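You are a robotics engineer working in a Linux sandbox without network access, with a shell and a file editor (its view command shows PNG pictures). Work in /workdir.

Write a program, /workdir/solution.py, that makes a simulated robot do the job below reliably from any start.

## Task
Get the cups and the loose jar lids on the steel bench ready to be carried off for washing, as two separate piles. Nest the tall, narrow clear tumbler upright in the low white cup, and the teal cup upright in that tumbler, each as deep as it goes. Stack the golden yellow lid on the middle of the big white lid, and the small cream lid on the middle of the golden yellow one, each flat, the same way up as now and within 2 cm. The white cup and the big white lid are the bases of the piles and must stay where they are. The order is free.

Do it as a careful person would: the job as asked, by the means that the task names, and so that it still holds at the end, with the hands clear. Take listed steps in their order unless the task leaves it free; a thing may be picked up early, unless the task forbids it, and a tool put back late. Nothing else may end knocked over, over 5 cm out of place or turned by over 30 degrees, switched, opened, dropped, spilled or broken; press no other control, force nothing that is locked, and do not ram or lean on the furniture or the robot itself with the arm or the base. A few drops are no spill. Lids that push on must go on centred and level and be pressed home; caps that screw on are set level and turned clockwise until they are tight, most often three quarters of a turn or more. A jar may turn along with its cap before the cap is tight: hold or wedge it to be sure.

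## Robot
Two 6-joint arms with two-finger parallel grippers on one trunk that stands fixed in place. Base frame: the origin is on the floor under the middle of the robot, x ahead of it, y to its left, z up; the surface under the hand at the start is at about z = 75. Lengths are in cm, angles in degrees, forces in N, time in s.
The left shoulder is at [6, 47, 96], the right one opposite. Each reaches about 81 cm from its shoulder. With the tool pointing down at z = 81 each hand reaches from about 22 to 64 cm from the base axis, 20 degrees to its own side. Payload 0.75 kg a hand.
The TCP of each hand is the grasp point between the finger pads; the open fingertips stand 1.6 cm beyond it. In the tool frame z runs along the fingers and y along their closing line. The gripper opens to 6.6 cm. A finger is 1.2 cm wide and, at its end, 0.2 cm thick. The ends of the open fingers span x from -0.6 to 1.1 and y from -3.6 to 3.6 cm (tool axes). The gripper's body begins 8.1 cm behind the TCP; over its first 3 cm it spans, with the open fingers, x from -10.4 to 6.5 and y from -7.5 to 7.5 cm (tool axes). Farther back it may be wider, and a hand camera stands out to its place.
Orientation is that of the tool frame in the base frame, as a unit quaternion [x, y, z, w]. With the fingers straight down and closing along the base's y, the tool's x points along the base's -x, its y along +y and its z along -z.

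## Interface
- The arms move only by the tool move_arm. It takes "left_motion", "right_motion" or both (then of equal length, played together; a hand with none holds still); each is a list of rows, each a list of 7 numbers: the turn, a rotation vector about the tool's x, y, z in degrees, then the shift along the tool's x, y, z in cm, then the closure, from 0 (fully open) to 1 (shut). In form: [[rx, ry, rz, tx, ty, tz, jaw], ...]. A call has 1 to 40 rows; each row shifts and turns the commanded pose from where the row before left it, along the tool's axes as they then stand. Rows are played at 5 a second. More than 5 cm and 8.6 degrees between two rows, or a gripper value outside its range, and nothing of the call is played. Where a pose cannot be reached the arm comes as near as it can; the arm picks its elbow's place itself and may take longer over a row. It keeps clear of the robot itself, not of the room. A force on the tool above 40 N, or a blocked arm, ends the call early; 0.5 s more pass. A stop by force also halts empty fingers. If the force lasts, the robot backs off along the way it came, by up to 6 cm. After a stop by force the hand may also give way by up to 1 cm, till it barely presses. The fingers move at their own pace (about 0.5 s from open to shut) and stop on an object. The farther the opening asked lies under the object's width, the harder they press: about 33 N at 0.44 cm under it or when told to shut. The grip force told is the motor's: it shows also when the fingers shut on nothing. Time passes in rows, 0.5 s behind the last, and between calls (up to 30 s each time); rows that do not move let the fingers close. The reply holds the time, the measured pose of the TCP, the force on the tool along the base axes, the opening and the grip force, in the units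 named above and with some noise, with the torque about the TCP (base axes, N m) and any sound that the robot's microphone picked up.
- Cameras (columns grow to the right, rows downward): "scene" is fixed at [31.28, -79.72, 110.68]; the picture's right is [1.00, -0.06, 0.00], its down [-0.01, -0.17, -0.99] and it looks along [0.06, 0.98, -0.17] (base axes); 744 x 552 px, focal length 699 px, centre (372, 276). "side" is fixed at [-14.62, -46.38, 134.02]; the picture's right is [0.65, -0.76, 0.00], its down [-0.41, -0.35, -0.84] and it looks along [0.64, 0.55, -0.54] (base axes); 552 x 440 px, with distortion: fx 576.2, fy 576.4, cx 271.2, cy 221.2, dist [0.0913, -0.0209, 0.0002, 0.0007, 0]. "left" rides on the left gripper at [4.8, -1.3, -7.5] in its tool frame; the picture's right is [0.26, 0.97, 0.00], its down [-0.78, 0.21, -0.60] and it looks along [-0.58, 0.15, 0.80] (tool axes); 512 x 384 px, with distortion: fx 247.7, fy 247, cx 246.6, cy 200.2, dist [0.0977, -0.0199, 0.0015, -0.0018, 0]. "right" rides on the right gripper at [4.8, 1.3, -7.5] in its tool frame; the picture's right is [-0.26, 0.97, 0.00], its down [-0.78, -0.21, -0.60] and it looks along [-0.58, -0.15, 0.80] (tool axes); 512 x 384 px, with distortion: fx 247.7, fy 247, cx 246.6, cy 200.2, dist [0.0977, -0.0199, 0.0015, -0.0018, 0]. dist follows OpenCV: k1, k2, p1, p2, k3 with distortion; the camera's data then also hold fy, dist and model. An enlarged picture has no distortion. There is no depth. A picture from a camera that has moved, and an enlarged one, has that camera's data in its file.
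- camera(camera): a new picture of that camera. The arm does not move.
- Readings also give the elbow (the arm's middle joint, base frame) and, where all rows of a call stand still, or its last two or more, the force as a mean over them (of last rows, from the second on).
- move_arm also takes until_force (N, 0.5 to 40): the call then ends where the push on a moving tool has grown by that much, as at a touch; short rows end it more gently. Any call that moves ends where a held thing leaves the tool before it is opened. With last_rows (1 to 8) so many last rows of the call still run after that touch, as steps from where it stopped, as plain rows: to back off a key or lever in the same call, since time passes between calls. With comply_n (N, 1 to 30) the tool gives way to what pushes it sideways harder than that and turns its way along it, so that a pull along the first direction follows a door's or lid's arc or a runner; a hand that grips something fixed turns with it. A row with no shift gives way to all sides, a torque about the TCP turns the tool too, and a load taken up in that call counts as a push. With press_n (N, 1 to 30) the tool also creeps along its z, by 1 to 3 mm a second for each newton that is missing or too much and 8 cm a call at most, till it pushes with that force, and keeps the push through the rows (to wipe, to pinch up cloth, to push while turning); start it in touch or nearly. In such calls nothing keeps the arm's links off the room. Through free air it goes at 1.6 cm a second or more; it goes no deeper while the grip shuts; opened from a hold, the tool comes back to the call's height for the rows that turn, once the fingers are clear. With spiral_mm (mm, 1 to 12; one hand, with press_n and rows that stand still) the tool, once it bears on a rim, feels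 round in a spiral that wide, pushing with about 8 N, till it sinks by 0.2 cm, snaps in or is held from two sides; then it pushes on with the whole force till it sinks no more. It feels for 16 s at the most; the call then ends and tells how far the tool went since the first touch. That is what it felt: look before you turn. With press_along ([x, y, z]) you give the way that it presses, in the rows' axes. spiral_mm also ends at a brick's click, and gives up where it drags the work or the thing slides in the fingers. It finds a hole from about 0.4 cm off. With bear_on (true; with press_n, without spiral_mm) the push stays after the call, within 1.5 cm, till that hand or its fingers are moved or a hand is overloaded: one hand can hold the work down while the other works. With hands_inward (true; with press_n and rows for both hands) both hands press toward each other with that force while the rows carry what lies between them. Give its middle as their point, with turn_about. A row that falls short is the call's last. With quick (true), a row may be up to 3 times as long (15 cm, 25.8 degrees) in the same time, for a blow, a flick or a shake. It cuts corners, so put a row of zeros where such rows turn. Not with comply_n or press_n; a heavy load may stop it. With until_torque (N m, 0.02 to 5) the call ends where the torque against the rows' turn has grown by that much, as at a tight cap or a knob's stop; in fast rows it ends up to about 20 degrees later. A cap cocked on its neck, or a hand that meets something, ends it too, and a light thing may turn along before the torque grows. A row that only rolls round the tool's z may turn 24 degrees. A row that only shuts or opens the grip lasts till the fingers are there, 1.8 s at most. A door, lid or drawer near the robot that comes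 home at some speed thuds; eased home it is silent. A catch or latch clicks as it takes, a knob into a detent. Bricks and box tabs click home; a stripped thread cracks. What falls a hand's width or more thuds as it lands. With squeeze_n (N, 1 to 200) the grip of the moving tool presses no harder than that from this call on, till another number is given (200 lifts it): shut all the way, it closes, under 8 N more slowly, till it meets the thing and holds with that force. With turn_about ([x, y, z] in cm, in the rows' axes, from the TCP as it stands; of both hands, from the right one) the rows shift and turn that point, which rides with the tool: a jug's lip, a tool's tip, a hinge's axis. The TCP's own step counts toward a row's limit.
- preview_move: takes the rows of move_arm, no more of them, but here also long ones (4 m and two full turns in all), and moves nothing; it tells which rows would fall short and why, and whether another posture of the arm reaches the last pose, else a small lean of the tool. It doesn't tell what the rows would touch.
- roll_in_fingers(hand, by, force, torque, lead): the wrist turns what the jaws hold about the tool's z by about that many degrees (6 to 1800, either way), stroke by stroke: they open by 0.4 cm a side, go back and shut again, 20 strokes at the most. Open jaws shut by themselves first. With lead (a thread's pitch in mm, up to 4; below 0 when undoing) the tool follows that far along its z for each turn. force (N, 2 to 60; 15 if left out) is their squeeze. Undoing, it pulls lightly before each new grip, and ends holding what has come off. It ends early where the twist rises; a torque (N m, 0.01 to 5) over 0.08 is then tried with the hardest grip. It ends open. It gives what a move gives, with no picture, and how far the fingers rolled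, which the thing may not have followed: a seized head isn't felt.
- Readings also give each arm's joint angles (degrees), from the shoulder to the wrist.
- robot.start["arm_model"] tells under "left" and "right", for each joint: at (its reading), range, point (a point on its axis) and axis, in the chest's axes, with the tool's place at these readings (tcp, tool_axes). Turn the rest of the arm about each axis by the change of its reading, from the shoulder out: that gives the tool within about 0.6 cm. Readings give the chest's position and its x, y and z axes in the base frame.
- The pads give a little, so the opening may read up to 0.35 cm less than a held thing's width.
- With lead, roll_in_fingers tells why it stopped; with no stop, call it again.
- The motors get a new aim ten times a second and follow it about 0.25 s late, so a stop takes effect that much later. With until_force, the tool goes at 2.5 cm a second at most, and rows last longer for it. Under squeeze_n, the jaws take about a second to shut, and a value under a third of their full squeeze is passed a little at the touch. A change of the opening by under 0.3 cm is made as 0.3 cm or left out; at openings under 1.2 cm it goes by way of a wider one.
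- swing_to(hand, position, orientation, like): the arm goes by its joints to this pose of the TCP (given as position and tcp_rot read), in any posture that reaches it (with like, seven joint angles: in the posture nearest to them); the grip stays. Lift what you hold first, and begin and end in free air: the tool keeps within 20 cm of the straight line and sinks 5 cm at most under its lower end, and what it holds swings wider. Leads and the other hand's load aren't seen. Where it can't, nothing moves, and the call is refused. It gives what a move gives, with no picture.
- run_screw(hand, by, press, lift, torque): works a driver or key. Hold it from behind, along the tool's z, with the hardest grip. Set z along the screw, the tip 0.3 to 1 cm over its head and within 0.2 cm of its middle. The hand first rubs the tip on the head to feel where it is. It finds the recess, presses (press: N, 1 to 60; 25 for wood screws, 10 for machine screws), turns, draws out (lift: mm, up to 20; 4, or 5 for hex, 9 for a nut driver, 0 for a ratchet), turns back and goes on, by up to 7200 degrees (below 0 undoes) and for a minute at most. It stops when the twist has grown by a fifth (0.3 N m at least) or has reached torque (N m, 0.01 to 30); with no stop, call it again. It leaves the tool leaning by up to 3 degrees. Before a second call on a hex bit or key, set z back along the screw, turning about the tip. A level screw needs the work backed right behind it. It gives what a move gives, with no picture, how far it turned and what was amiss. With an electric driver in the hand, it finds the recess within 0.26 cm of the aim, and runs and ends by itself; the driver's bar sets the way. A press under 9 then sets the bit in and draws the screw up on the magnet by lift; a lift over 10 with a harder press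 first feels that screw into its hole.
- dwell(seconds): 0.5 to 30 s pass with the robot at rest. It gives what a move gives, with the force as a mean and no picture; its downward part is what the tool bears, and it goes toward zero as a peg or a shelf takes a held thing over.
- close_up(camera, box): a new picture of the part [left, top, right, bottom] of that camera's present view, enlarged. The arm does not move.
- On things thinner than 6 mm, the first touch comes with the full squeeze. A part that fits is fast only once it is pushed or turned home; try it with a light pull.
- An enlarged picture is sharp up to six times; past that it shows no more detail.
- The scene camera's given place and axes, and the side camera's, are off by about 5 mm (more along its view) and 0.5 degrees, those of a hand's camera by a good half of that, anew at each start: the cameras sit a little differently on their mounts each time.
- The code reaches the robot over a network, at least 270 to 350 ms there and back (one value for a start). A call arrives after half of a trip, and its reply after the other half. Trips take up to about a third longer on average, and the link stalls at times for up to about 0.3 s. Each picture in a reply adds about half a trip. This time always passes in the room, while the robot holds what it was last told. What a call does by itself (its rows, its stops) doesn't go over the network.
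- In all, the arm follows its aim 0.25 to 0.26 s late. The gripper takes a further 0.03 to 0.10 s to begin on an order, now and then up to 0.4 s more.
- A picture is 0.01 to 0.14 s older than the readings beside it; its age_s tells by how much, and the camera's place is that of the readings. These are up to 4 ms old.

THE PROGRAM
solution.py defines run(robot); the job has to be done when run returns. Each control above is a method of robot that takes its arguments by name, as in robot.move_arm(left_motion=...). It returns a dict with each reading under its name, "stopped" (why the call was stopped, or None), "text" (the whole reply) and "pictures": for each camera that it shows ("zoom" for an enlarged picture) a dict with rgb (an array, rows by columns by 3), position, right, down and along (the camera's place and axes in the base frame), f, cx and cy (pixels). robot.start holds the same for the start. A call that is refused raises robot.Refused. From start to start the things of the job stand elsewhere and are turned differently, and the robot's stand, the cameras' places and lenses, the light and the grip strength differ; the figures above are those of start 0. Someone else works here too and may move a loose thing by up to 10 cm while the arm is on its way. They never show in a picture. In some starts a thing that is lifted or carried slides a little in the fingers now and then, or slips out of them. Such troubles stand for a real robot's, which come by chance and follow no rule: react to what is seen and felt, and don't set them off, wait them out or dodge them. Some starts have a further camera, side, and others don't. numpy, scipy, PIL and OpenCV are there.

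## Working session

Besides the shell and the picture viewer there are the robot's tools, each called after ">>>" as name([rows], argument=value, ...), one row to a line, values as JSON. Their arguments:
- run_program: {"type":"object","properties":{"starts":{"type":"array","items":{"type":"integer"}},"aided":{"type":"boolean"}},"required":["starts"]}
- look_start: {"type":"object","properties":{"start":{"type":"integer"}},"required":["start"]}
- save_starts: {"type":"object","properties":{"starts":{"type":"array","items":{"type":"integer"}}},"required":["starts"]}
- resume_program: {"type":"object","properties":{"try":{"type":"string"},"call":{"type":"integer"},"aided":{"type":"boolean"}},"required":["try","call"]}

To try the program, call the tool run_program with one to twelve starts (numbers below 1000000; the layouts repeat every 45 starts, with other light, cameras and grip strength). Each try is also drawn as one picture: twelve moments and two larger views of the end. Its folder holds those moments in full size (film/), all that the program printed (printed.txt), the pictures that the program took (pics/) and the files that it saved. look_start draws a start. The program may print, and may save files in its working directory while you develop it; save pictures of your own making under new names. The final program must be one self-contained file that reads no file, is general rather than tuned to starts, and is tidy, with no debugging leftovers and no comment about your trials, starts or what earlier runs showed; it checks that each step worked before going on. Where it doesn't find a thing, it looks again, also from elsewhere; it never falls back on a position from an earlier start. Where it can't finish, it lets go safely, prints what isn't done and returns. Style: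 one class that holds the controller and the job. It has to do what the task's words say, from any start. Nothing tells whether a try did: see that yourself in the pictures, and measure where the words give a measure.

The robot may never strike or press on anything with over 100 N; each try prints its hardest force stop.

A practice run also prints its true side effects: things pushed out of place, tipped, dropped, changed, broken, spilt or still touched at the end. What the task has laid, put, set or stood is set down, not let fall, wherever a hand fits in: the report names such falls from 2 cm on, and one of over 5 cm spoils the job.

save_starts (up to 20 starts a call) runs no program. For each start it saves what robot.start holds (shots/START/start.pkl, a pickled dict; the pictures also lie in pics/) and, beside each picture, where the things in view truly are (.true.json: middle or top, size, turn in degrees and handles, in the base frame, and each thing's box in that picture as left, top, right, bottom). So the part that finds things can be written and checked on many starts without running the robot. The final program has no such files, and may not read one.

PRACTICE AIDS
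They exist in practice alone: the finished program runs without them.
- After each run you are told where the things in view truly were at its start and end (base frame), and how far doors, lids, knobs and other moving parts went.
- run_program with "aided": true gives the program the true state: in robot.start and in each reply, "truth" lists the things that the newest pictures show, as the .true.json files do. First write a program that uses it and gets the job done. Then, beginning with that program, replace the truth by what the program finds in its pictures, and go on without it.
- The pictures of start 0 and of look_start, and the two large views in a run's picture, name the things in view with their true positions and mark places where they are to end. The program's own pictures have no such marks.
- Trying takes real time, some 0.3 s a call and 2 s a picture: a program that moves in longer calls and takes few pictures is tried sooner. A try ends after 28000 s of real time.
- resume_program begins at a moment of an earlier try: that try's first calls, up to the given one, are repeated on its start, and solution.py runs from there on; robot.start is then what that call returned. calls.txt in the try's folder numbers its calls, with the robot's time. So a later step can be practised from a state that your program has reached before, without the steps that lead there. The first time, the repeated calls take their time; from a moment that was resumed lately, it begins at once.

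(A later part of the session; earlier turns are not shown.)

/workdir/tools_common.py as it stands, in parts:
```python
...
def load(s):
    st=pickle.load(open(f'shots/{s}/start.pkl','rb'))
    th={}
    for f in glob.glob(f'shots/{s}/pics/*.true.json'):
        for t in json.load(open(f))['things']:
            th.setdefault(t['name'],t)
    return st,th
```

View /workdir/view/a.png

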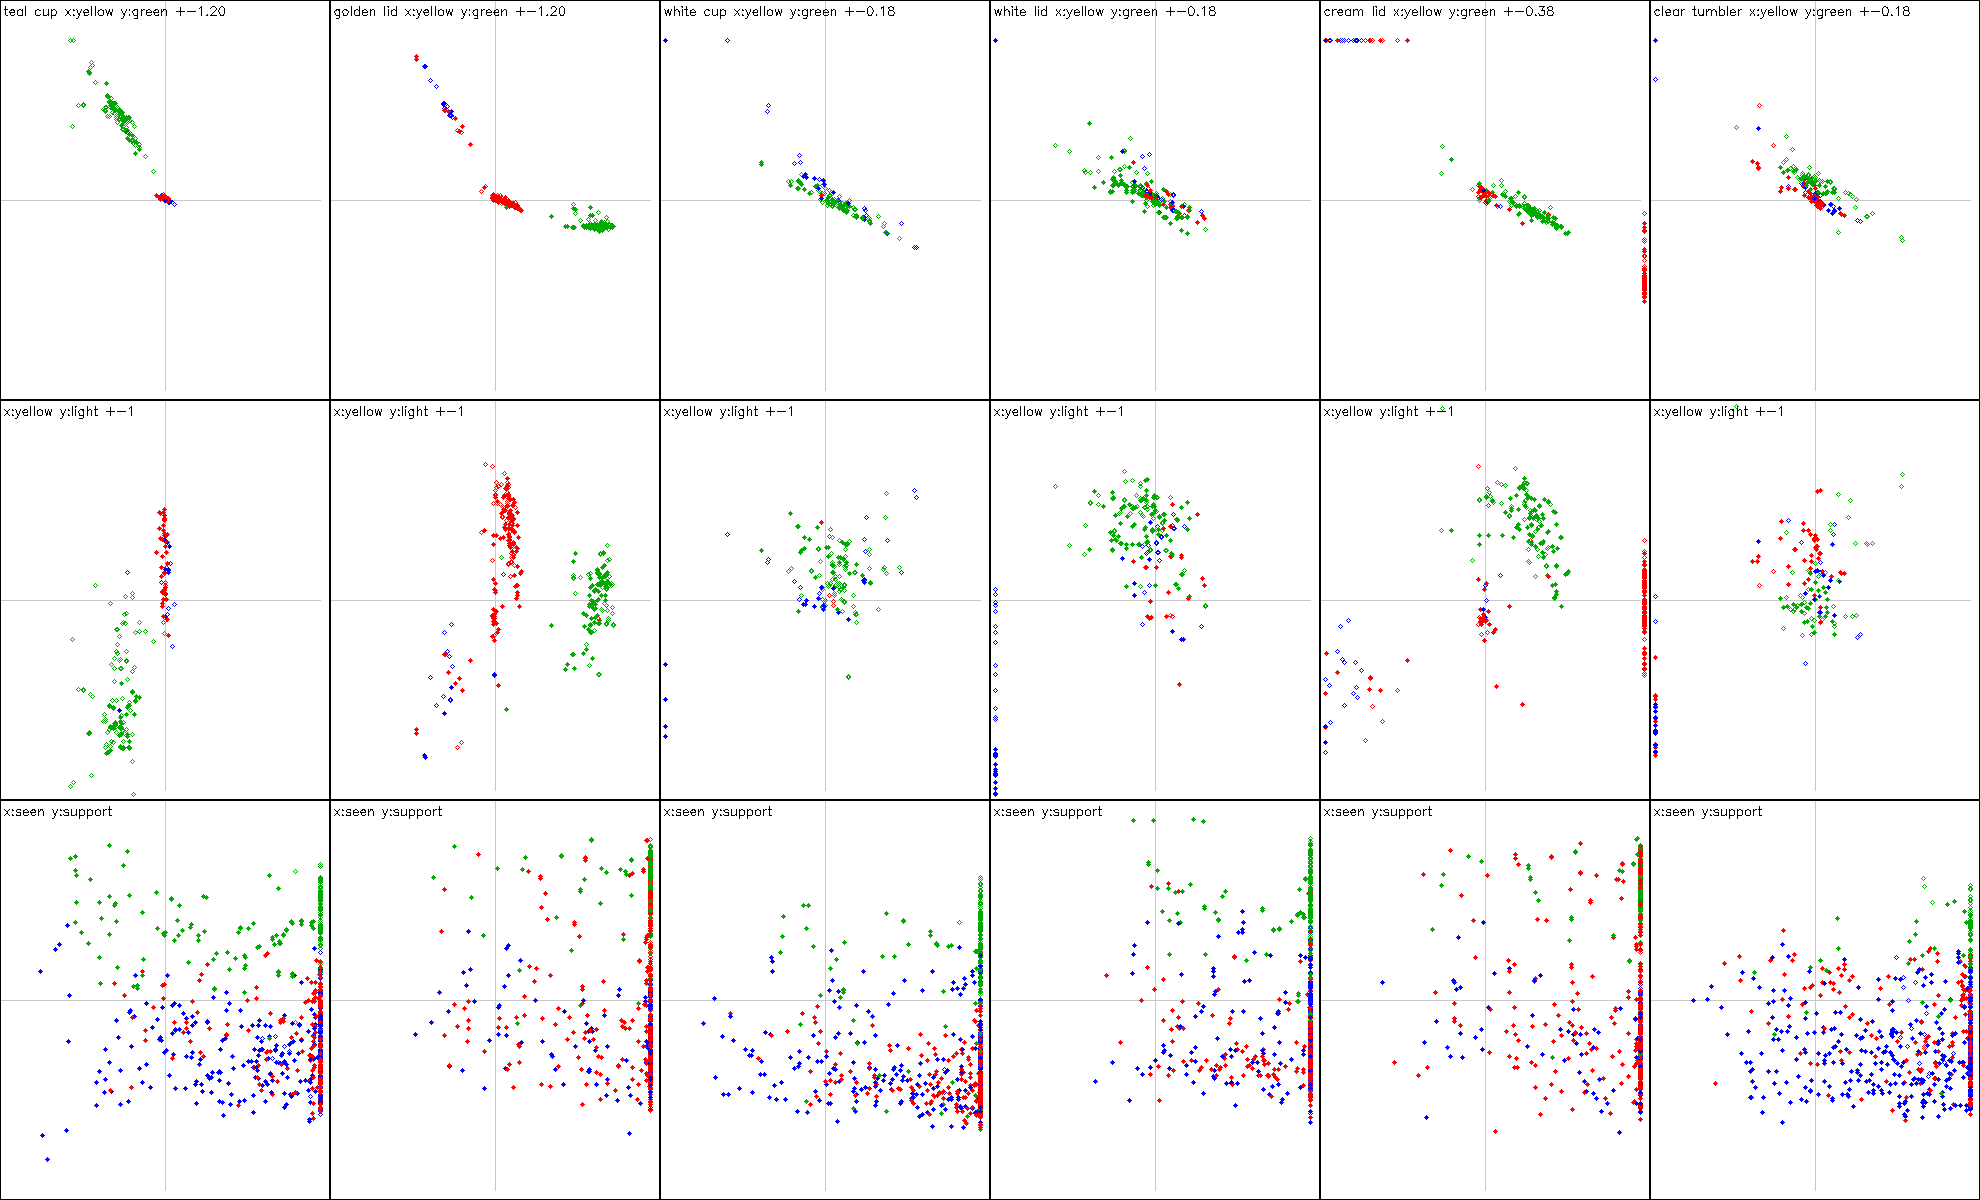

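```bash
cd /workdir && ls && cat src/p0_head.py && cat src/p1_vision.py
```

```text
__pycache__
build.py
col.pkl
devlib.py
geo.py
grid.py
m1.py
m2.py
main.py
mont.py
pics
runs
shots
solution.py
src
start0
t_col.py
t_col2.py
t_fixed.py
t_fric.py
t_fric2.py
t_grip.py
t_kin.py
t_kin2.py
t_obs.py
tools_common.py
view
viz.py
"""Nest three cups and stack three jar lids on a bench.

Things are found by fitting their outlines to the pictures. A hand closes in on
a thing by its own camera, and a held cup is lined up with its target as the
other hand and the fixed cameras see the two together.
"""
from collections import namedtuple
from types import SimpleNamespace

import cv2
import numpy as np
from scipy.spatial.transform import Rotation

BENCH = 75.0
UP = np.array([0.0, 0.0, 1.0])

Shape = namedtuple("Shape", "name height r_top r_foot wall")
WHITE_CUP = Shape("white cup", 6.0, 4.47, 3.68, 0.3)
TUMBLER = Shape("clear tumbler", 10.5, 3.57, 2.94, 0.3)
TEAL_CUP = Shape("teal cup", 8.5, 3.28, 2.69, 0.3)
WHITE_LID = Shape("white lid", 1.25, 4.07, 4.08, 0.0)
GOLD_LID = Shape("golden lid", 1.25, 2.77, 2.78, 0.0)
CREAM_LID = Shape("cream lid", 1.25, 2.67, 2.68, 0.0)
THINGS = (TEAL_CUP, GOLD_LID, WHITE_CUP, WHITE_LID, CREAM_LID, TUMBLER)


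# ---------------------------------------------------------------- geometry

def norm(v):
    return np.linalg.norm(v, axis=-1)


def unit(v):
    return v / (norm(v)[..., None] + 1e-9)


def turn(rotvec):
    return Rotation.from_rotvec(rotvec).as_matrix()


def turn_between(a, b):
    """The shortest rotation that takes direction a to direction b."""
    axis = np.cross(a, b)
    return turn(unit(axis) * np.arctan2(norm(axis), a @ b))


def angle_between(a, b):
    return np.degrees(np.arctan2(norm(np.cross(a, b)), a @ b))


# ------------------------------------------------------------------ vision

def make_view(picture, camera):
    """A picture with its camera model; pixel centres lie at whole numbers."""
    return SimpleNamespace(
        camera=camera,
        image=np.asarray(picture["rgb"], np.float32),
        eye=np.array(picture["position"], float),
        axes=np.array([picture["right"], picture["down"], picture["along"]], float),
        focal=np.array([picture["f"], picture.get("fy", picture["f"])], float),
        centre=np.array([picture["cx"], picture["cy"]], float) - 0.5,
        dist=np.array(picture.get("dist", np.zeros(5)), float))


def shrunk(view, factor):
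    if factor >= 0.9:
        return view
    small = SimpleNamespace(**vars(view))
    small.image = cv2.resize(view.image, None, fx=factor, fy=factor, interpolation=cv2.INTER_AREA)
    small.focal = view.focal * factor
    small.centre = (view.centre + 0.5) * factor - 0.5
    return small


def project(view, points):
    q = (points - view.eye) @ view.axes.T
    depth = np.maximum(q[..., 2], 0.1)
    x, y = np.clip(q[..., 0] / depth, -30, 30), np.clip(q[..., 1] / depth, -30, 30)
    if view.dist.any():
        k1, k2, p1, p2 = view.dist[:4]
        r2 = np.minimum(x * x + y * y, 2.5)
        gain = 1 + k1 * r2 + k2 * r2 * r2
        x, y = (x * gain + 2 * p1 * x * y + p2 * (r2 + 2 * x * x),
                y * gain + 2 * p2 * x * y + p1 * (r2 + 2 * y * y))
    return np.stack([x, y], -1) * view.focal + view.centre


def rays(view, pixels):
    matrix = np.array([[view.focal[0], 0, view.centre[0]], [0, view.focal[1], view.centre[1]], [0, 0, 1]])
    flat = cv2.undistortPoints(np.asarray(pixels, float).reshape(-1, 1, 2), matrix, view.dist)[:, 0]
    return unit(np.c_[flat, np.ones(len(flat))] @ view.axes)


def in_picture(view, pixels, margin=2):
    rows, columns = view.image.shape[:2]
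    return ((pixels >= margin) & (pixels <= [columns - 1 - margin, rows - 1 - margin])).all(-1)


def sample(image, pixels):
    flat = pixels.reshape(len(pixels), -1, 2).astype(np.float32)
    values = cv2.remap(image, flat, None, cv2.INTER_LINEAR, borderMode=cv2.BORDER_REPLICATE)
    return values.reshape(pixels.shape[:-1] + image.shape[2:])


def pixels_per_cm(view, point):
    return view.focal[0] / max((point - view.eye) @ view.axes[2], 5.0)


def outline(shape, foot, axis, eye, pieces, inner=True):
    """The edges that a camera at `eye` sees of a thing, cut into short pieces.

    Returns each piece's middle and its vector; `foot` may hold many places.
    """
    foot = foot[..., None, :]
    to_eye = eye - foot
    above = to_eye @ axis
    level = to_eye - above[..., None] * axis
    front = unit(level)
    side = np.cross(axis, front)
    taper = (shape.r_top - shape.r_foot) / shape.height
    half = np.arccos(np.clip((shape.r_foot + taper * above) / (norm(level) + 1e-6), -1, 1))

    def spoke(angle):
        return np.cos(angle)[..., None] * front + np.sin(angle)[..., None] * side

    def arc(radius, height, half_angle, count):
        angle = half_angle * (2 * (np.arange(count) + 0.5) / count - 1)
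        length = radius * 2 * half_angle[..., None] / count
        return foot + radius * spoke(angle) + height * axis, length * spoke(angle + np.pi / 2)

    def flank(sign, count):
        bottom = foot + shape.r_foot * spoke(sign * half)
        up = shape.height * (axis + taper * spoke(sign * half))
        share = ((np.arange(count) + 0.5) / count)[:, None]
        return bottom + share * up, -sign * up / count * (half > 0.05)[..., None] + 0 * share

    whole = np.full_like(half, np.pi)
    count = max(1, round(pieces * shape.height / (2 * np.pi * shape.r_top)))
    parts = [arc(shape.r_top, shape.height, whole, pieces),
             arc(shape.r_foot, 0.0, half, pieces // 2), flank(1, count), flank(-1, count)]
    if shape.wall and inner:
        parts.append(arc(shape.r_top - shape.wall, shape.height, whole, pieces))
    return np.concatenate([p[0] for p in parts], -2), np.concatenate([p[1] for p in parts], -2)


def noise_level(image):
    grey = image.mean(2)
    return max(0.7, 1.5 * float(np.median(np.abs(grey - cv2.blur(grey, (3, 3))))))


def edge_maps(view, bins=8):
    """For each direction, how clearly an edge runs across it near each pixel (0 to 1)."""
    smooth = cv2.GaussianBlur(view.image, (0, 0), 0.8)
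    gx = cv2.Sobel(smooth, -1, 1, 0, scale=0.125)
    gy = cv2.Sobel(smooth, -1, 0, 1, scale=0.125)
    xx, xy, yy = (gx * gx).mean(2), (gx * gy).mean(2), (gy * gy).mean(2)
    floor = 0.5 + 0.3 * noise_level(view.image)
    maps = []
    for angle in np.arange(bins) * np.pi / bins:
        c, s = np.cos(angle), np.sin(angle)
        across = np.sqrt(np.maximum(c * c * xx + 2 * c * s * xy + s * s * yy, 0))
        along = np.sqrt(np.maximum(xx + yy - across ** 2, 0))
        clear = np.maximum(across - 1.5 * along, 0) / (across + floor)
        maps.append(cv2.GaussianBlur(clear.astype(np.float32), (0, 0), 0.8))
    return np.array(maps)


def candidates(view, shape, near, radius, count):
    """The foot places, level with `near`, where the outline best meets edges of the picture."""
    view = shrunk(view, 8.0 / pixels_per_cm(view, near + shape.height * UP))
    maps = edge_maps(view)
    bins, rows, columns = maps.shape
    grid = np.mgrid[-9:columns + 9:1.6, -9:rows + 9:1.6].reshape(2, -1).T
    sight = rays(view, grid)
    reach = (near[2] + shape.height - view.eye[2]) / np.minimum(sight[:, 2], -1e-3)
    feet = view.eye + reach[:, None] * sight - shape.height * UP
    feet = feet[(reach > 0) & (np.abs(feet - near)[:, :2] < radius).all(1)]
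    scores = np.zeros(len(feet))
    for first in range(0, len(feet), 4000):
        middle, vector = outline(shape, feet[first:first + 4000], UP, view.eye, 24, inner=False)
        pixel = project(view, middle)
        run = project(view, middle + 0.1 * vector) - pixel
        weight = norm(run)
        direction = np.round(np.arctan2(run[..., 0], -run[..., 1]) * bins / np.pi).astype(int) % bins
        index = np.clip(np.round(pixel).astype(int), 0, [columns - 1, rows - 1])
        value = np.where(in_picture(view, pixel), maps[direction, index[..., 1], index[..., 0]], 0.15)
        scores[first:first + 4000] = (value * weight).sum(1) / weight.sum(1)
    found = []
    while len(found) < count and len(feet) and scores.max() > 0:
        found.append(feet[scores.argmax()])
        scores[norm(feet - found[-1]) < 1.2] = 0
    return found


def edge_evidence(view, shape, foot, axis, reach, hidden):
    """Edge strength across each visible piece of the outline, up to `reach` steps off it."""
    scale = pixels_per_cm(view, foot + shape.height * axis / 2)
    step = max(0.5, scale / 36)
    middle, vector = outline(shape, foot, axis, view.eye, 36)
    pixel = project(view, middle)
    run = project(view, middle + vector / 2) - project(view, middle - vector / 2)
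    length = norm(run)
    keep = in_picture(view, pixel, 3) & (length > 0.5) & ~hidden(view, middle)
    seen = length[keep].sum() / length.sum()
    if keep.sum() < 12:
        return None
    middle, pixel, run, length = middle[keep], pixel[keep], run[keep], length[keep]
    normal = unit(run[:, ::-1] * [1, -1])
    offsets = np.arange(-reach - 1, reach + 2) * step
    along = np.linspace(-0.45, 0.45, 7)
    spots = (pixel[:, None, None] + along[:, None, None] * run[:, None, None]
             + offsets[:, None] * normal[:, None, None])
    profile = sample(cv2.GaussianBlur(view.image, (0, 0), max(0.5, 0.7 * step)), spots).mean(1)
    slope = norm(profile[:, 2:] - profile[:, :-2]) * (0.5 / step if step < 1 else 0.5)
    pull = np.stack([((project(view, middle + 0.01 * e) - pixel) * normal).sum(1) for e in np.eye(3)], 1)
    pull /= 0.01 * step
    lever = np.cross(middle - foot - shape.height * axis / 2, pull)
    return SimpleNamespace(slope=slope, jacobian=np.c_[pull, lever[:, :2]], seen=seen,
                           weight=length / length.mean(), step_cm=step / scale, pixel=pixel)


def edge_peaks(slope, floor):
    """Per piece, the offsets of its strongest edges and how much each counts (0 to 1)."""
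    left, mid, right = slope[:, :-2], slope[:, 1:-1], slope[:, 2:]
    height = np.where((mid > left) & (mid >= right), mid, 0)
    offset = np.arange(mid.shape[1]) - (mid.shape[1] - 1) / 2
    offset = offset + 0.5 * (left - right) / np.minimum(left - 2 * mid + right, -1e-6) * (height > 0)
    ground = floor + np.percentile(slope, 30, axis=1)[:, None]
    worth = height ** 2 / (height ** 2 + (1.5 * ground) ** 2)
    worth *= (height / (height.max(1, keepdims=True) + 1e-6)) ** 0.15
    best = np.argsort(-worth, axis=1)[:, :4]
    return np.take_along_axis(offset, best, 1), np.take_along_axis(worth, best, 1)


def fit_outline(view, shape, foot, axis, spread, hidden):
    """Fit a thing's place and tilt to the picture's edges, starting from a near guess.

    `spread` says how far off the guess may be: sideways (cm), in height (cm), in tilt (degrees).
    """
    prior = np.diag(1 / np.array([spread[0], spread[0], spread[1], *np.radians([spread[2]] * 2)]) ** 2)
    random = np.random.default_rng(0)
    floor = 0.25 + 0.25 * noise_level(view.image)
    moved = np.zeros(5)
    for reach, draws in ((22, 500), (10, 200), (10, 0)):
        edges = edge_evidence(view, shape, foot, axis, reach, hidden)
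        if edges is None:
            return None
        jac, weight = edges.jacobian, edges.weight
        offset, worth = edge_peaks(edges.slope, floor)

        def match(changes, width):
            miss = (changes @ jac.T)[..., None] - offset
            return worth * np.exp(-0.5 * (miss / width) ** 2)

        def merit(changes, width):
            strain = np.einsum("ki,ij,kj->k", moved + changes, prior, moved + changes)
            return (match(changes, width).max(-1) * weight).mean(-1) - 0.004 * strain

        changes = np.zeros((1, 5))
        if draws:
            chance = (worth ** 2 * weight[:, None]).ravel() + 1e-9
            picks = random.choice(chance.size, (draws, 6), p=chance / chance.sum())
            rows, wanted = jac[picks // offset.shape[1]], offset.ravel()[picks]
            drawn = np.linalg.solve(np.einsum("kni,knj->kij", rows, rows) + prior,
                                    (np.einsum("kni,kn->ki", rows, wanted) - prior @ moved)[..., None])
            drawn = drawn[..., 0]
            changes = np.r_[changes, drawn[np.argsort(-merit(drawn, 2.0))[:12]]]
        for width in (2.0, 2.0, 1.5, 1.5, 1.2, 1.2):
            fits = match(changes, width)
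            wanted = offset[np.arange(len(jac)), fits.argmax(-1)]
            trust = fits.max(-1) * weight / 3
            information = np.einsum("kn,ni,nj->kij", trust, jac, jac) + prior
            changes = np.linalg.solve(information, ((trust * wanted) @ jac - prior @ moved)[..., None])[..., 0]
        merits = merit(changes, 1.2)
        change = changes[merits.argmax()]
        moved += change
        middle = foot + shape.height * axis / 2 + change[:3]
        axis = turn([*change[3:], 0]) @ axis
        foot = middle - shape.height * axis / 2
    return SimpleNamespace(shape=shape, view=view, foot=foot, axis=axis, top=foot + shape.height * axis,
                           support=merits.max(), seen=edges.seen)


def colour_of(fit, hidden):
    """A fitted thing's colour against the bench round it: lightness, yellowness, greenness (log ratios)."""
    view, shape = fit.view, fit.shape
    middle, vector = outline(shape, fit.foot, fit.axis, view.eye, 36, inner=False)
    pixel = project(view, middle[(norm(vector) > 0) & ~hidden(view, middle)])
    if len(pixel) < 8:
        return np.zeros(3)
    centre = project(view, (fit.foot + fit.top) / 2 if shape.wall else fit.top)
    border = pixel[cv2.convexHull(pixel.astype(np.float32), returnPoints=False)[:, 0]] - centre
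    inside = centre + border[:, None] * np.array([0.3, 0.45, 0.6, 0.75] if not shape.wall else [0.7, 0.8, 0.9])[:, None]
    outside = centre + border[:, None] * np.array([1.15, 1.25, 1.35])[:, None]
    usable = in_picture(view, outside[:, -1], 0)
    if usable.sum() < 4:
        return np.zeros(3)
    r, g, b = np.log((sample(view.image, inside[usable]).mean(1) + 4) / (sample(view.image, outside[usable]).mean(1) + 4)).T
    return np.median([(r + g + b) / 3, (r + g) / 2 - b, g - r], axis=1)
```

```bash
cd /workdir && cat src/p2_arm.py && cat solution.py && cat build.py tools_common.py viz.py devlib.py
```

```text
# -------------------------------------------------------------------- arms

HANDS = ("right", "left")
OPENING = 6.6
LINK_TO_TOOL = np.array([[0.0, 0, 1], [0, 1, 0], [-1, 0, 0]])
DEAD_BAND = np.radians([0.2, 1.1, 0.5, 0.2, 0.3, 0.25])   # how far each joint trails, by friction


def about(axis, angle):
    return turn(np.asarray(angle)[..., None] * np.eye(3)[axis])


def tool_axes(heading, tilt, lean=0.0):
    """Fingers down, swung forward by `tilt` and sideways by `lean`, facing `heading` (degrees)."""
    heading, tilt, lean = np.radians(heading), np.radians(tilt), np.radians(lean)
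    return about(2, heading) @ about(0, lean) @ about(1, np.pi / 2 - tilt) @ LINK_TO_TOOL


def forward(arm, q):
    """Tool place and axes, elbow and wrist for joint angles q (radians; may hold many sets)."""
    base = about(2, q[..., 0])
    elbow = arm.shoulder + arm.upper * (base @ about(1, q[..., 1]))[..., 0]
    link = base @ about(1, q[..., 1] + q[..., 2])
    wrist = elbow + arm.fore * link[..., 0]
    axes = link @ about(0, q[..., 3]) @ about(1, q[..., 4]) @ about(0, q[..., 5]) @ LINK_TO_TOOL
    return wrist + arm.tool * axes[..., 2], axes, elbow, wrist


def inverse(arm, place, axes):
    """Joint angles for a tool pose, elbow up; out of reach, the elbow comes out straight."""
    d = place - arm.tool * axes[..., 2] - arm.shoulder
    bend = np.arccos(np.clip((norm(d) ** 2 - arm.upper ** 2 - arm.fore ** 2) / (2 * arm.upper * arm.fore), -1, 1))
    heading = np.arctan2(d[..., 1], d[..., 0])
    pitch = (-np.arctan2(d[..., 2], norm(d[..., :2]))
             - np.arctan2(arm.fore * np.sin(bend), arm.upper + arm.fore * np.cos(bend)))
    w = np.swapaxes(about(2, heading) @ about(1, pitch + bend), -1, -2) @ axes @ LINK_TO_TOOL.T
    return np.stack([heading, pitch, bend, np.arctan2(w[..., 1, 0], -w[..., 2, 0]),
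                     np.arccos(np.clip(w[..., 0, 0], -1, 1)), np.arctan2(w[..., 0, 1], w[..., 0, 2])], -1)


def read_pose(reply, hand):
    return np.array(reply[hand + "_position"], float), Rotation.from_quat(reply[hand + "_tcp_rot"]).as_matrix()


def make_arm(start, hand):
    model = start["arm_model"][hand]
    point = np.array(model["point"], float)
    place, axes = read_pose(start, hand)
    camera = make_view(start["pictures"][hand], hand)
    arm = SimpleNamespace(
        hand=hand, side=1 if hand == "left" else -1,
        shoulder=point[1] + start["chest position"],
        upper=norm(point[3] - point[1]), fore=norm(point[5] - point[3]), tool=norm(model["tcp"] - point[5]),
        eye=axes.T @ (camera.eye - place), eye_axes=camera.axes @ axes,
        error=np.zeros(12),           # joint offsets, then the camera's shift and turn on its mount
        sag=np.zeros(6), band=DEAD_BAND.copy(),
        command=(place, axes), opening=OPENING, held=None)
    arm.read = inverse(arm, place, axes)
    return arm


def line(start, end, step=3.0, degrees=6.0):
    """Poses from just after `start` to `end`, evenly along a straight line."""
    swing = Rotation.from_matrix(end[1] @ start[1].T).as_rotvec()
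    count = max(1, int(np.ceil(max(norm(end[0] - start[0]) / step, np.degrees(norm(swing)) / degrees))))
    share = np.arange(1, count + 1)[:, None] / count
    return start[0] + share * (end[0] - start[0]), turn(share * swing) @ start[1]


def rows_between(start, end, closure):
    """The rows of move_arm that lead from one commanded pose to the next."""
    rows, (place, axes) = [], start
    for to_place, to_axes in zip(*line(start, end, 4.9, 8.5)):
        swing = Rotation.from_matrix(axes.T @ to_axes).as_rotvec(degrees=True)
        rows.append([*map(float, swing), *map(float, axes.T @ (to_place - place)), float(closure)])
        place, axes = to_place, to_axes
    return rows
import sys; sys.path.insert(0,'/workdir')
import pickle
from main import *
def run(robot):
    arms={h:make_arm(robot.start,h) for h in HANDS}; rec=[]; pics=[]
    def note(r):
        for a in arms.values(): a.read=inverse(a,*read_pose(r,a.hand))
    def swing(a,p,R):
        q=inverse(a,p,R)
        r=robot.swing_to(hand=a.hand,position=[float(v) for v in p],orientation=[float(v) for v in Rotation.from_matrix(R).as_quat()],like=robot.start[a.hand+'_joint angles'])
        note(r); a.command=(p,R); rec.append(('swing',a.hand,q,a.read,r['t'],r[a.hand+'_joint angles'],r['text']))
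    def drive(a,path,tag,hold=2):
        q0=a.read; rows=[]; lag=np.zeros(6); prev=q0
        for q in path:
            d=q-prev; lag=np.where(np.abs(d)>2e-4,np.sign(d),lag); prev=q
            nxt=forward(a,q+a.sag+lag*a.band)[:2]; rows+=rows_between(a.command,nxt,0); a.command=nxt
        rows+=[[0.]*7]*hold
        nxt=forward(a,q+a.sag)[:2]; rows+=rows_between(a.command,nxt,0); a.command=nxt
        for i in range(0,len(rows),40): r=robot.move_arm(**{a.hand+'_motion':rows[i:i+40]})
        note(r); rec.append((tag,a.hand,q0,q,a.read,lag,len(path),r[a.hand+'_contact_force'],r['stopped']))
    def go(a,p,R,tag,step=3,hold=2):
        drive(a,inverse(a,*line(forward(a,a.read)[:2],(np.array(p,float),R),step,step*2)),tag,hold)
    def snap(*cs):
        for c in cs:
            r=robot.camera(camera=c); pics.append((c,r['pictures'][c],r.get('truth')))
    for a in arms.values():
        p=forward(a,a.read)[0]
        if p[2]<108: go(a,[p[0],p[1],110],forward(a,a.read)[1],'up')
        swing(a,np.array([27,a.side*20,110.]),tool_axes(-a.side*30,0))
    snap('right','left','scene',*(['side'] if 'side' in robot.start['pictures'] else []))
    rng=np.random.default_rng(2)
    for a in arms.values():
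        s=a.side
        for p,az,t in [([36,s*14,99],45,22),([31,s*14,100],-5,0),([42,s*12,103],75,0)]:
            go(a,p,tool_axes(-s*az,t),'big',4); snap(a.hand)
            if robot.start['pictures']['scene']['position'][0]<20:
              for i in range(3):
                k=rng.choice([1,3]); P=np.array(p)+rng.uniform(-k,k,3); R=tool_axes(-s*az+rng.uniform(-k,k),t+rng.uniform(-k,k))
                go(a,P,R,'small',1.0); go(a,P,R,'again',1.0)
        go(a,[27,s*20,110.],tool_axes(-s*30,0),'big',4)
    pickle.dump(dict(start=robot.start,rec=rec,pics=pics),open('log.pkl','wb'))
import glob
open('main.py','w').write(''.join(open(f).read() for f in sorted(glob.glob('src/p*.py'))))
import pickle, json, numpy as np, glob, os
def load(s):
    st=pickle.load(open(f'shots/{s}/start.pkl','rb'))
    th={}
    for f in glob.glob(f'shots/{s}/pics/*.true.json'):
        for t in json.load(open(f))['things']:
            th.setdefault(t['name'],t)
    return st,th
import cv2, numpy as np, main as M
NAME={'tooth glass':M.TUMBLER,'weighing cup':M.WHITE_CUP,'rinsing cup':M.TEAL_CUP,'day cream lid':M.GOLD_LID,'night cream lid':M.WHITE_LID,'eye balm lid':M.CREAM_LID}
def bgr(view): return np.clip(view.image[...,::-1],0,255).astype(np.uint8).copy()
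def draw(im,view,shape,foot,axis,col=(0,0,255),k=1):
    m,v=M.outline(shape,np.array(foot,float),axis,view.eye,36)
    for u,l in zip(M.project(view,m),M.norm(v)):
        if l>1e-3 and np.abs(u).max()<1e4: cv2.circle(im,tuple(np.round(((u+.5)*k-.5)*16).astype(int)),14,col,-1,cv2.LINE_AA,4)
    return im
def grid(ims,cols,w,out):
    h=w*3//4; o=[]
    for im in ims:
        lab=''
        if isinstance(im,tuple): im,lab=im
        s=min(w/im.shape[1],h/im.shape[0])
        im=cv2.resize(im,None,fx=s,fy=s,interpolation=cv2.INTER_AREA if s<1 else cv2.INTER_CUBIC)[:h,:w]
        im=np.pad(im,((0,h-im.shape[0]),(0,w-im.shape[1]),(0,0))).copy()
        cv2.putText(im,lab,(4,14),0,0.45,(0,0,0),3); cv2.putText(im,lab,(4,14),0,0.45,(0,255,255),1); o.append(im)
    while len(o)%cols: o.append(np.zeros((h,w,3),np.uint8))
    cv2.imwrite(out,np.vstack([np.hstack(o[i:i+cols]) for i in range(0,len(o),cols)]))
import numpy as np, pickle
from scipy.spatial.transform import Rotation as Rot
DOWN=np.diag([-1.,1,-1])
def tool(az,tilt,lean=0):
    return (Rot.from_euler('z',az,degrees=True)*Rot.from_euler('y',-tilt,degrees=True)*Rot.from_euler('x',lean,degrees=True)).as_matrix()@DOWN
class Dev:
    def __init__(s,robot):
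        s.r=robot; s.last=robot.start; s.log=[]
        s.cmd={h:s.pose(h) for h in('left','right')}; s.jaw={'left':0,'right':0}
    def pose(s,h): return np.array(s.last[h+'_position']),Rot.from_quat(s.last[h+'_tcp_rot']).as_matrix()
    def go(s,h,p,R,jaw=None,step=3,deg=6,hold=0,**kw):
        p0,R0=s.cmd[h]; p=np.array(p,float)
        if jaw is not None: s.jaw[h]=jaw
        rv=Rot.from_matrix(R0.T@R).as_rotvec(); n=max(1,int(np.ceil(max(np.linalg.norm(p-p0)/step,np.degrees(np.linalg.norm(rv))/deg))))
        rows=[]; Rc=R0
        for i in range(n):
            rows.append([*np.degrees(rv/n),*(Rc.T@(p-p0)/n),s.jaw[h]]); Rc=Rc@Rot.from_rotvec(rv/n).as_matrix()
        rows+=[[0]*6+[s.jaw[h]]]*hold
        rows=[[float(v) for v in r] for r in rows]
        for i in range(0,len(rows),40): s.last=s.r.move_arm(**{h+'_motion':rows[i:i+40]},**kw)
        s.cmd[h]=(p,R); s.show(h)
    def show(s,h):
        p,R=s.cmd[h]; q,Q=s.pose(h)
        print(h,'t',s.last['t'],'cmd',np.round(p,2),'err',np.round(q-p,2),'rot',np.round(Rot.from_matrix(Q@R.T).as_rotvec(degrees=True),1),'F',s.last[h+'_contact_force'],'w',s.last[h+'_width'],s.last['stopped'] or '',[k for k in s.last if 'short' in k])
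    def snap(s,c,tag=''):
        r=s.r.camera(camera=c); s.log.append(dict(cam=c,pic=r['pictures'][c],last={k:v for k,v in s.last.items() if k!='pictures'},truth=r.get('truth'),tag=tag)); return r
    def save(s): pickle.dump(dict(start=s.r.start,log=s.log),open('log.pkl','wb'))
```

```bash
cd /workdir && cat t_kin2.py && cat t_fric2.py && cat t_col.py && ls runs runs/006_start2
```

```text
import sys,pickle,os
from t_kin import *
np.set_printoptions(precision=2,suppress=True,linewidth=200)
J=[0,1,3,4,5,6]
def fk(m,q):
    R=np.eye(3); t=np.zeros(3)
    for j,a in zip(J,q):
        S=M.turn(M.unit(np.array(m['axis'][j]))*np.radians(a-m['at'][j])); c=np.array(m['point'][j])
        t=t+R@(c-S@c); R=R@S
    return R@np.array(m['tcp'])+t+[0,0,96],R@np.array(m['tool_axes']).T
for run in sys.argv[1:]:
    L=pickle.load(open(run+'/log.pkl','rb')); tr={t['name']:t for t in L['start']['truth']}
    cache=run+'/obs.pkl'
    if not os.path.exists(cache):
        D=[]
        for e in L['log']:
            v=M.make_view(e['pic'],e['cam']); o=campose(v,tr)
            if o is not None and o[2]<.6:
                v.image=None; D.append((e['cam'],e['last'],v,o[1]))
        pickle.dump(D,open(cache,'wb'))
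    D=pickle.load(open(cache,'rb'))
    for h in ('right','left'):
        m=L['start']['arm_model'][h]; E=[d for d in D if d[0]==h]
        print(h,'fk-vs-read',np.max([np.abs(fk(m,np.array(d[1][h+'_joint angles'])[J])[0]-d[1][h+'_position']) for d in E],0), np.max([np.abs(Rot.from_matrix(fk(m,np.array(d[1][h+'_joint angles'])[J])[1]@Rot.from_quat(d[1][h+'_tcp_rot']).as_matrix().T).as_rotvec(degrees=True)) for d in E],0))
        def res(x,split=False):
            o=[]
            for _,l,v,obs in E:
                q=np.array(l[h+'_joint angles'])[J]; p0,R0=fk(m,q); p1,R1=fk(m,q+x[:6])
                eye=p1+R1@(R0.T@(v.eye-p0)+x[6:9]); R=R1@M.turn(np.radians(x[9:12]))@R0.T
                for f,t in obs:
                    c=(f.foot+f.top)/2; d=R@(c-v.eye); e=eye+d-(t+f.shape.height/2*M.UP); u=M.unit(d)
                    o.append([*((e-u*(e@u))/.1),e@u/(.02*M.norm(d))])
            if split: return np.array(o)
            return np.r_[np.ravel(o),x[:6]/3,x[6:9]/.3,x[9:12]/.3]
        r=least_squares(res,np.zeros(12),loss='soft_l1'); o=res(r.x,True)
        print(run,h,'dq',r.x[:6],'he',r.x[6:9],r.x[9:],'lat rms/max cm',np.sqrt((o[:,:3]**2).sum(1).mean()).round(2)*.1,(M.norm(o[:,:3]).max()*.1).round(2),'range %',(o[:,3].mean()*2).round(2),(o[:,3].std()*2).round(2))
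        print('    sd',np.sqrt(np.diag(np.linalg.inv(r.jac.T@r.jac))))
import pickle,glob,numpy as np, main as M
np.set_printoptions(precision=2,suppress=True,linewidth=200)
D={}
for f in sorted(glob.glob('runs/006*/log.pkl')):
    L=pickle.load(open(f,'rb'))
    for r in L['rec']:
        if r[0]=='swing':
            if 'start20' in f: print(r[1],np.degrees(r[3]-r[2]),r[4],r[5],r[6][-200:] if r[1]=='x' else '')
            continue
        tag,h,q0,q,rd,lag,n,F,st=r; a=M.make_arm(L['start'],h)
        if st: print(f,st)
        D.setdefault(tag,[]).append((np.degrees(q-q0),np.degrees(rd-q),lag,M.forward(a,rd)[0]-M.forward(a,q)[0],F,f,h))
for tag,d in D.items():
    dq,e,lag,dp,F=[np.array([x[i] for x in d]) for i in range(5)]
    print(tag,len(d),'pos rms',np.sqrt((dp**2).mean(0)),'max',np.abs(dp).max(0),'F',F.mean(0),F.std(0))
    for s in (1,-1):
        print('   dir',s,' '.join('%+.2f~%.2f'%(e[lag[:,j]==s,j].mean(),e[lag[:,j]==s,j].std()) if (lag[:,j]==s).any() else '    -     ' for j in range(6)))
import time, pickle, sys
from tools_common import *
from viz import *
from multiprocessing import Pool
cv2.setNumThreads(1)
def dark(v,p):
    if not hasattr(v,'dark'): v.dark=cv2.dilate((v.image.max(2)<60).astype(np.uint8),np.ones((5,5),np.uint8))
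    return M.sample(v.dark,M.project(v,p)[:,None])[:,0]>0
none=lambda v,p: np.zeros(len(p),bool)
def job(a):
    tag,c,pic,th=a; v=M.make_view(pic,c); hand=c in M.HANDS; out=[]
    for n,sh in NAME.items():
        true=np.array(th[n]['centre'][:2]+[75.]); hid=dark if hand else none
        for rank,f in enumerate(M.candidates(v,sh,np.array([46,-5,75.]),np.array([26,30]),6)):
            f=M.fit_outline(v,sh,f,M.UP,(2,1.3,3) if hand else (1,.4,.6),hid)
            if not f: continue
            ds={m:np.linalg.norm(np.array(th[m]['centre'][:2])-((f.foot+f.top)/2)[:2]) for m in NAME}; near=min(ds,key=ds.get)
            out.append((tag,c,sh.name,rank,ds[n]<(4.5 if hand else 2.2) and near==n,near if ds[near]<4 else '',f.support,f.seen,M.colour_of(f,hid),f.foot))
    return out
if __name__=='__main__':
    jobs=[]
    for s in range(30):
        st,th=load(s)
        jobs+=[(s,c,st['pictures'][c],th) for c in (st['pictures'] if s%2 else ('scene','left'))]
    for f in sorted(glob.glob('runs/006*/log.pkl')):
        L=pickle.load(open(f,'rb')); th={t['name']:t for t in L['start']['truth']}
        jobs+=[(f[9:-8]+f'_{i}',c,p,th) for i,(c,p,_) in enumerate(L['pics']) if c in M.HANDS]
    with Pool(2) as P: R=sum(P.map(job,jobs,1),[])
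    pickle.dump(R,open('col.pkl','wb'))
runs:
003_start0
004_start0
004_start3
005_start0
005_start3
006_start12
006_start2
006_start20
006_start28
006_start4
006_start7

runs/006_start2:
calls.txt
film
film.png
log.pkl
pics
printed.txt
solution.py
```

View /workdir/start0/pics/000_scene.png

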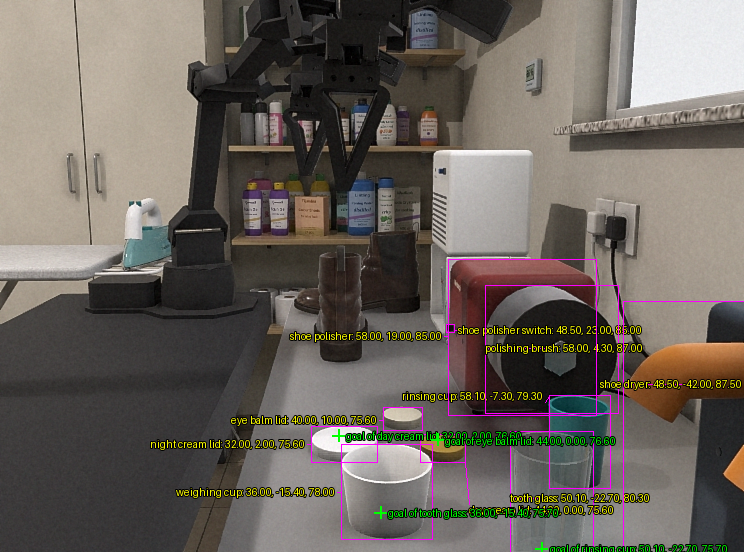

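View /workdir/start0/pics/000_side.png

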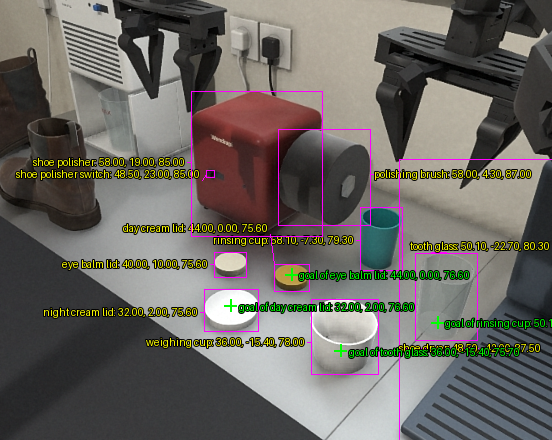

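```bash
cd /workdir && ls runs/006_start4/pics && cat grid.py && python3 grid.py view/s4.png 4 480 runs/006_start4/pics/*.png && python3 - <<'E'
from tools_common import *
st,th=load(0)
for n,t in th.items(): print(t)
print(st['arm_model']['right'])
E
```

```text
000_left.json
000_left.png
000_right.json
000_right.png
000_scene.json
000_scene.png
000_side.json
000_side.png
006_right.json
006_right.png
007_left.json
007_left.png
008_scene.json
008_scene.png
009_side.json
009_side.png
011_right.json
011_right.png
014_right.json
014_right.png
016_right.json
016_right.png
020_left.json
020_left.png
023_left.json
023_left.png
025_left.json
025_left.png
import sys, cv2, numpy as np
# grid.py out cols cellw files...
out,cols,w=sys.argv[1],int(sys.argv[2]),int(sys.argv[3]); h=w*3//4
ims=[]
for f in sys.argv[4:]:
    im=cv2.imread(f); s=min(w/im.shape[1],h/im.shape[0])
    im=cv2.resize(im,None,fx=s,fy=s,interpolation=cv2.INTER_AREA if s<1 else cv2.INTER_CUBIC)[:h,:w]
    im=np.pad(im,((0,h-im.shape[0]),(0,w-im.shape[1]),(0,0))).copy()
    cv2.putText(im,f.split('/')[-1][:-4],(4,16),0,0.5,(0,255,255),1); ims.append(im)
while len(ims)%cols: ims.append(np.zeros((h,w,3),np.uint8))
cv2.imwrite(out,np.vstack([np.hstack(ims[i:i+cols]) for i in range(0,len(ims),cols)]))
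{'name': 'tooth glass', 'centre': [50.1, -22.7, 80.3], 'size': [7.2, 6.8, 10.5], 'yaw': -96.0, 'tilt': 0, 'foot_top_z': [75.0, 85.5], 'box': [415, 253, 477, 340]}
{'name': 'weighing cup', 'centre': [36.0, -15.4, 78.0], 'size': [9.0, 8.6, 6.0], 'yaw': 20.0, 'tilt': 0, 'foot_top_z': [75.0, 81.0], 'box': [311, 299, 378, 374]}
{'name': 'rinsing cup', 'centre': [58.1, -7.3, 79.3], 'size': [6.6, 6.3, 8.5], 'yaw': 14.0, 'tilt': 0, 'foot_top_z': [75.0, 83.5], 'box': [360, 207, 402, 270]}
{'name': 'day cream lid', 'centre': [44.0, 0.0, 75.6], 'size': [5.6, 5.6, 1.3], 'yaw': 90.0, 'tilt': 0, 'foot_top_z': [75.0, 76.3], 'box': [274, 264, 309, 291]}
{'name': 'night cream lid', 'centre': [32.0, 2.0, 75.6], 'size': [8.2, 8.2, 1.3], 'yaw': 90.0, 'tilt': 0, 'foot_top_z': [75.0, 76.3], 'box': [204, 289, 258, 331]}
{'name': 'eye balm lid', 'centre': [40.0, 10.0, 75.6], 'size': [5.4, 5.4, 1.3], 'yaw': 90.0, 'tilt': 0, 'foot_top_z': [75.0, 76.3], 'box': [214, 252, 246, 277]}
{'name': 'shoe polisher switch', 'centre': [48.5, 23.0, 85.0], 'handles': [[48.3, 23.0, 85.0]], 'moves': 'slides', 'axis': [0.0, -1.0, 0.0], 'now': 0.0, 'shut_open': [0.0, 2.2], 'box': [206, 170, 214, 177]}
{'name': 'polishing brush', 'centre': [58.0, 4.3, 87.0], 'moves': 'turns', 'axis': [0.0, -1.0, 0.0], 'pivot': [58.0, 9.0, 87.0], 'now': -0.0, 'shut_open': [0.0, 360.0], 'box': [278, 129, 370, 225]}
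{'name': 'shoe dryer', 'centre': [48.5, -42.0, 87.5], 'size': [28.0, 37.0, 25.0], 'yaw': -90.0, 'tilt': 0, 'foot_top_z': [75.0, 100.0], 'box': [399, 159, 557, 450]}
{'name': 'shoe polisher', 'centre': [58.0, 19.0, 85.0], 'size': [20.0, 18.0, 20.0], 'yaw': -90.0, 'tilt': 0, 'foot_top_z': [75.0, 95.0], 'box': [191, 91, 322, 236]}
{'at': [38.04, -3.0, 0.0, 85.74, -0.06, 97.8, 37.91], 'range': [[-175.0, 175.0], [-104.0, 70.0], [0.0, 0.0], [2.0, 178.0], [-175.0, 175.0], [-105.0, 126.0], [-175.0, 175.0]], 'point': [[6.0, -47.0, -4.81], [6.0, -47.0, 0.0], [6.0, -47.0, 0.0], [9.45, -44.3, 30.27], [25.07, -32.08, 32.8], [32.88, -25.97, 34.06], [32.81, -26.03, 23.59]], 'axis': [[0.0, 0.0, 1.0], [-0.6162, 0.7876, 0.0], [0.0, 0.0, 0.0], [-0.6162, 0.7876, 0.0], [0.7812, 0.6113, 0.1264], [-0.6161, 0.7877, -0.0011], [-0.0067, -0.0066, -1.0]], 'slides': [False, False, False, False, False, False, False], 'tcp': [32.76, -26.1, 14.09], 'tool_axes': [[-1.0, -0.0014, 0.0059], [-0.0015, 1.0, -0.0066], [-0.0059, -0.0066, -1.0]]}
```

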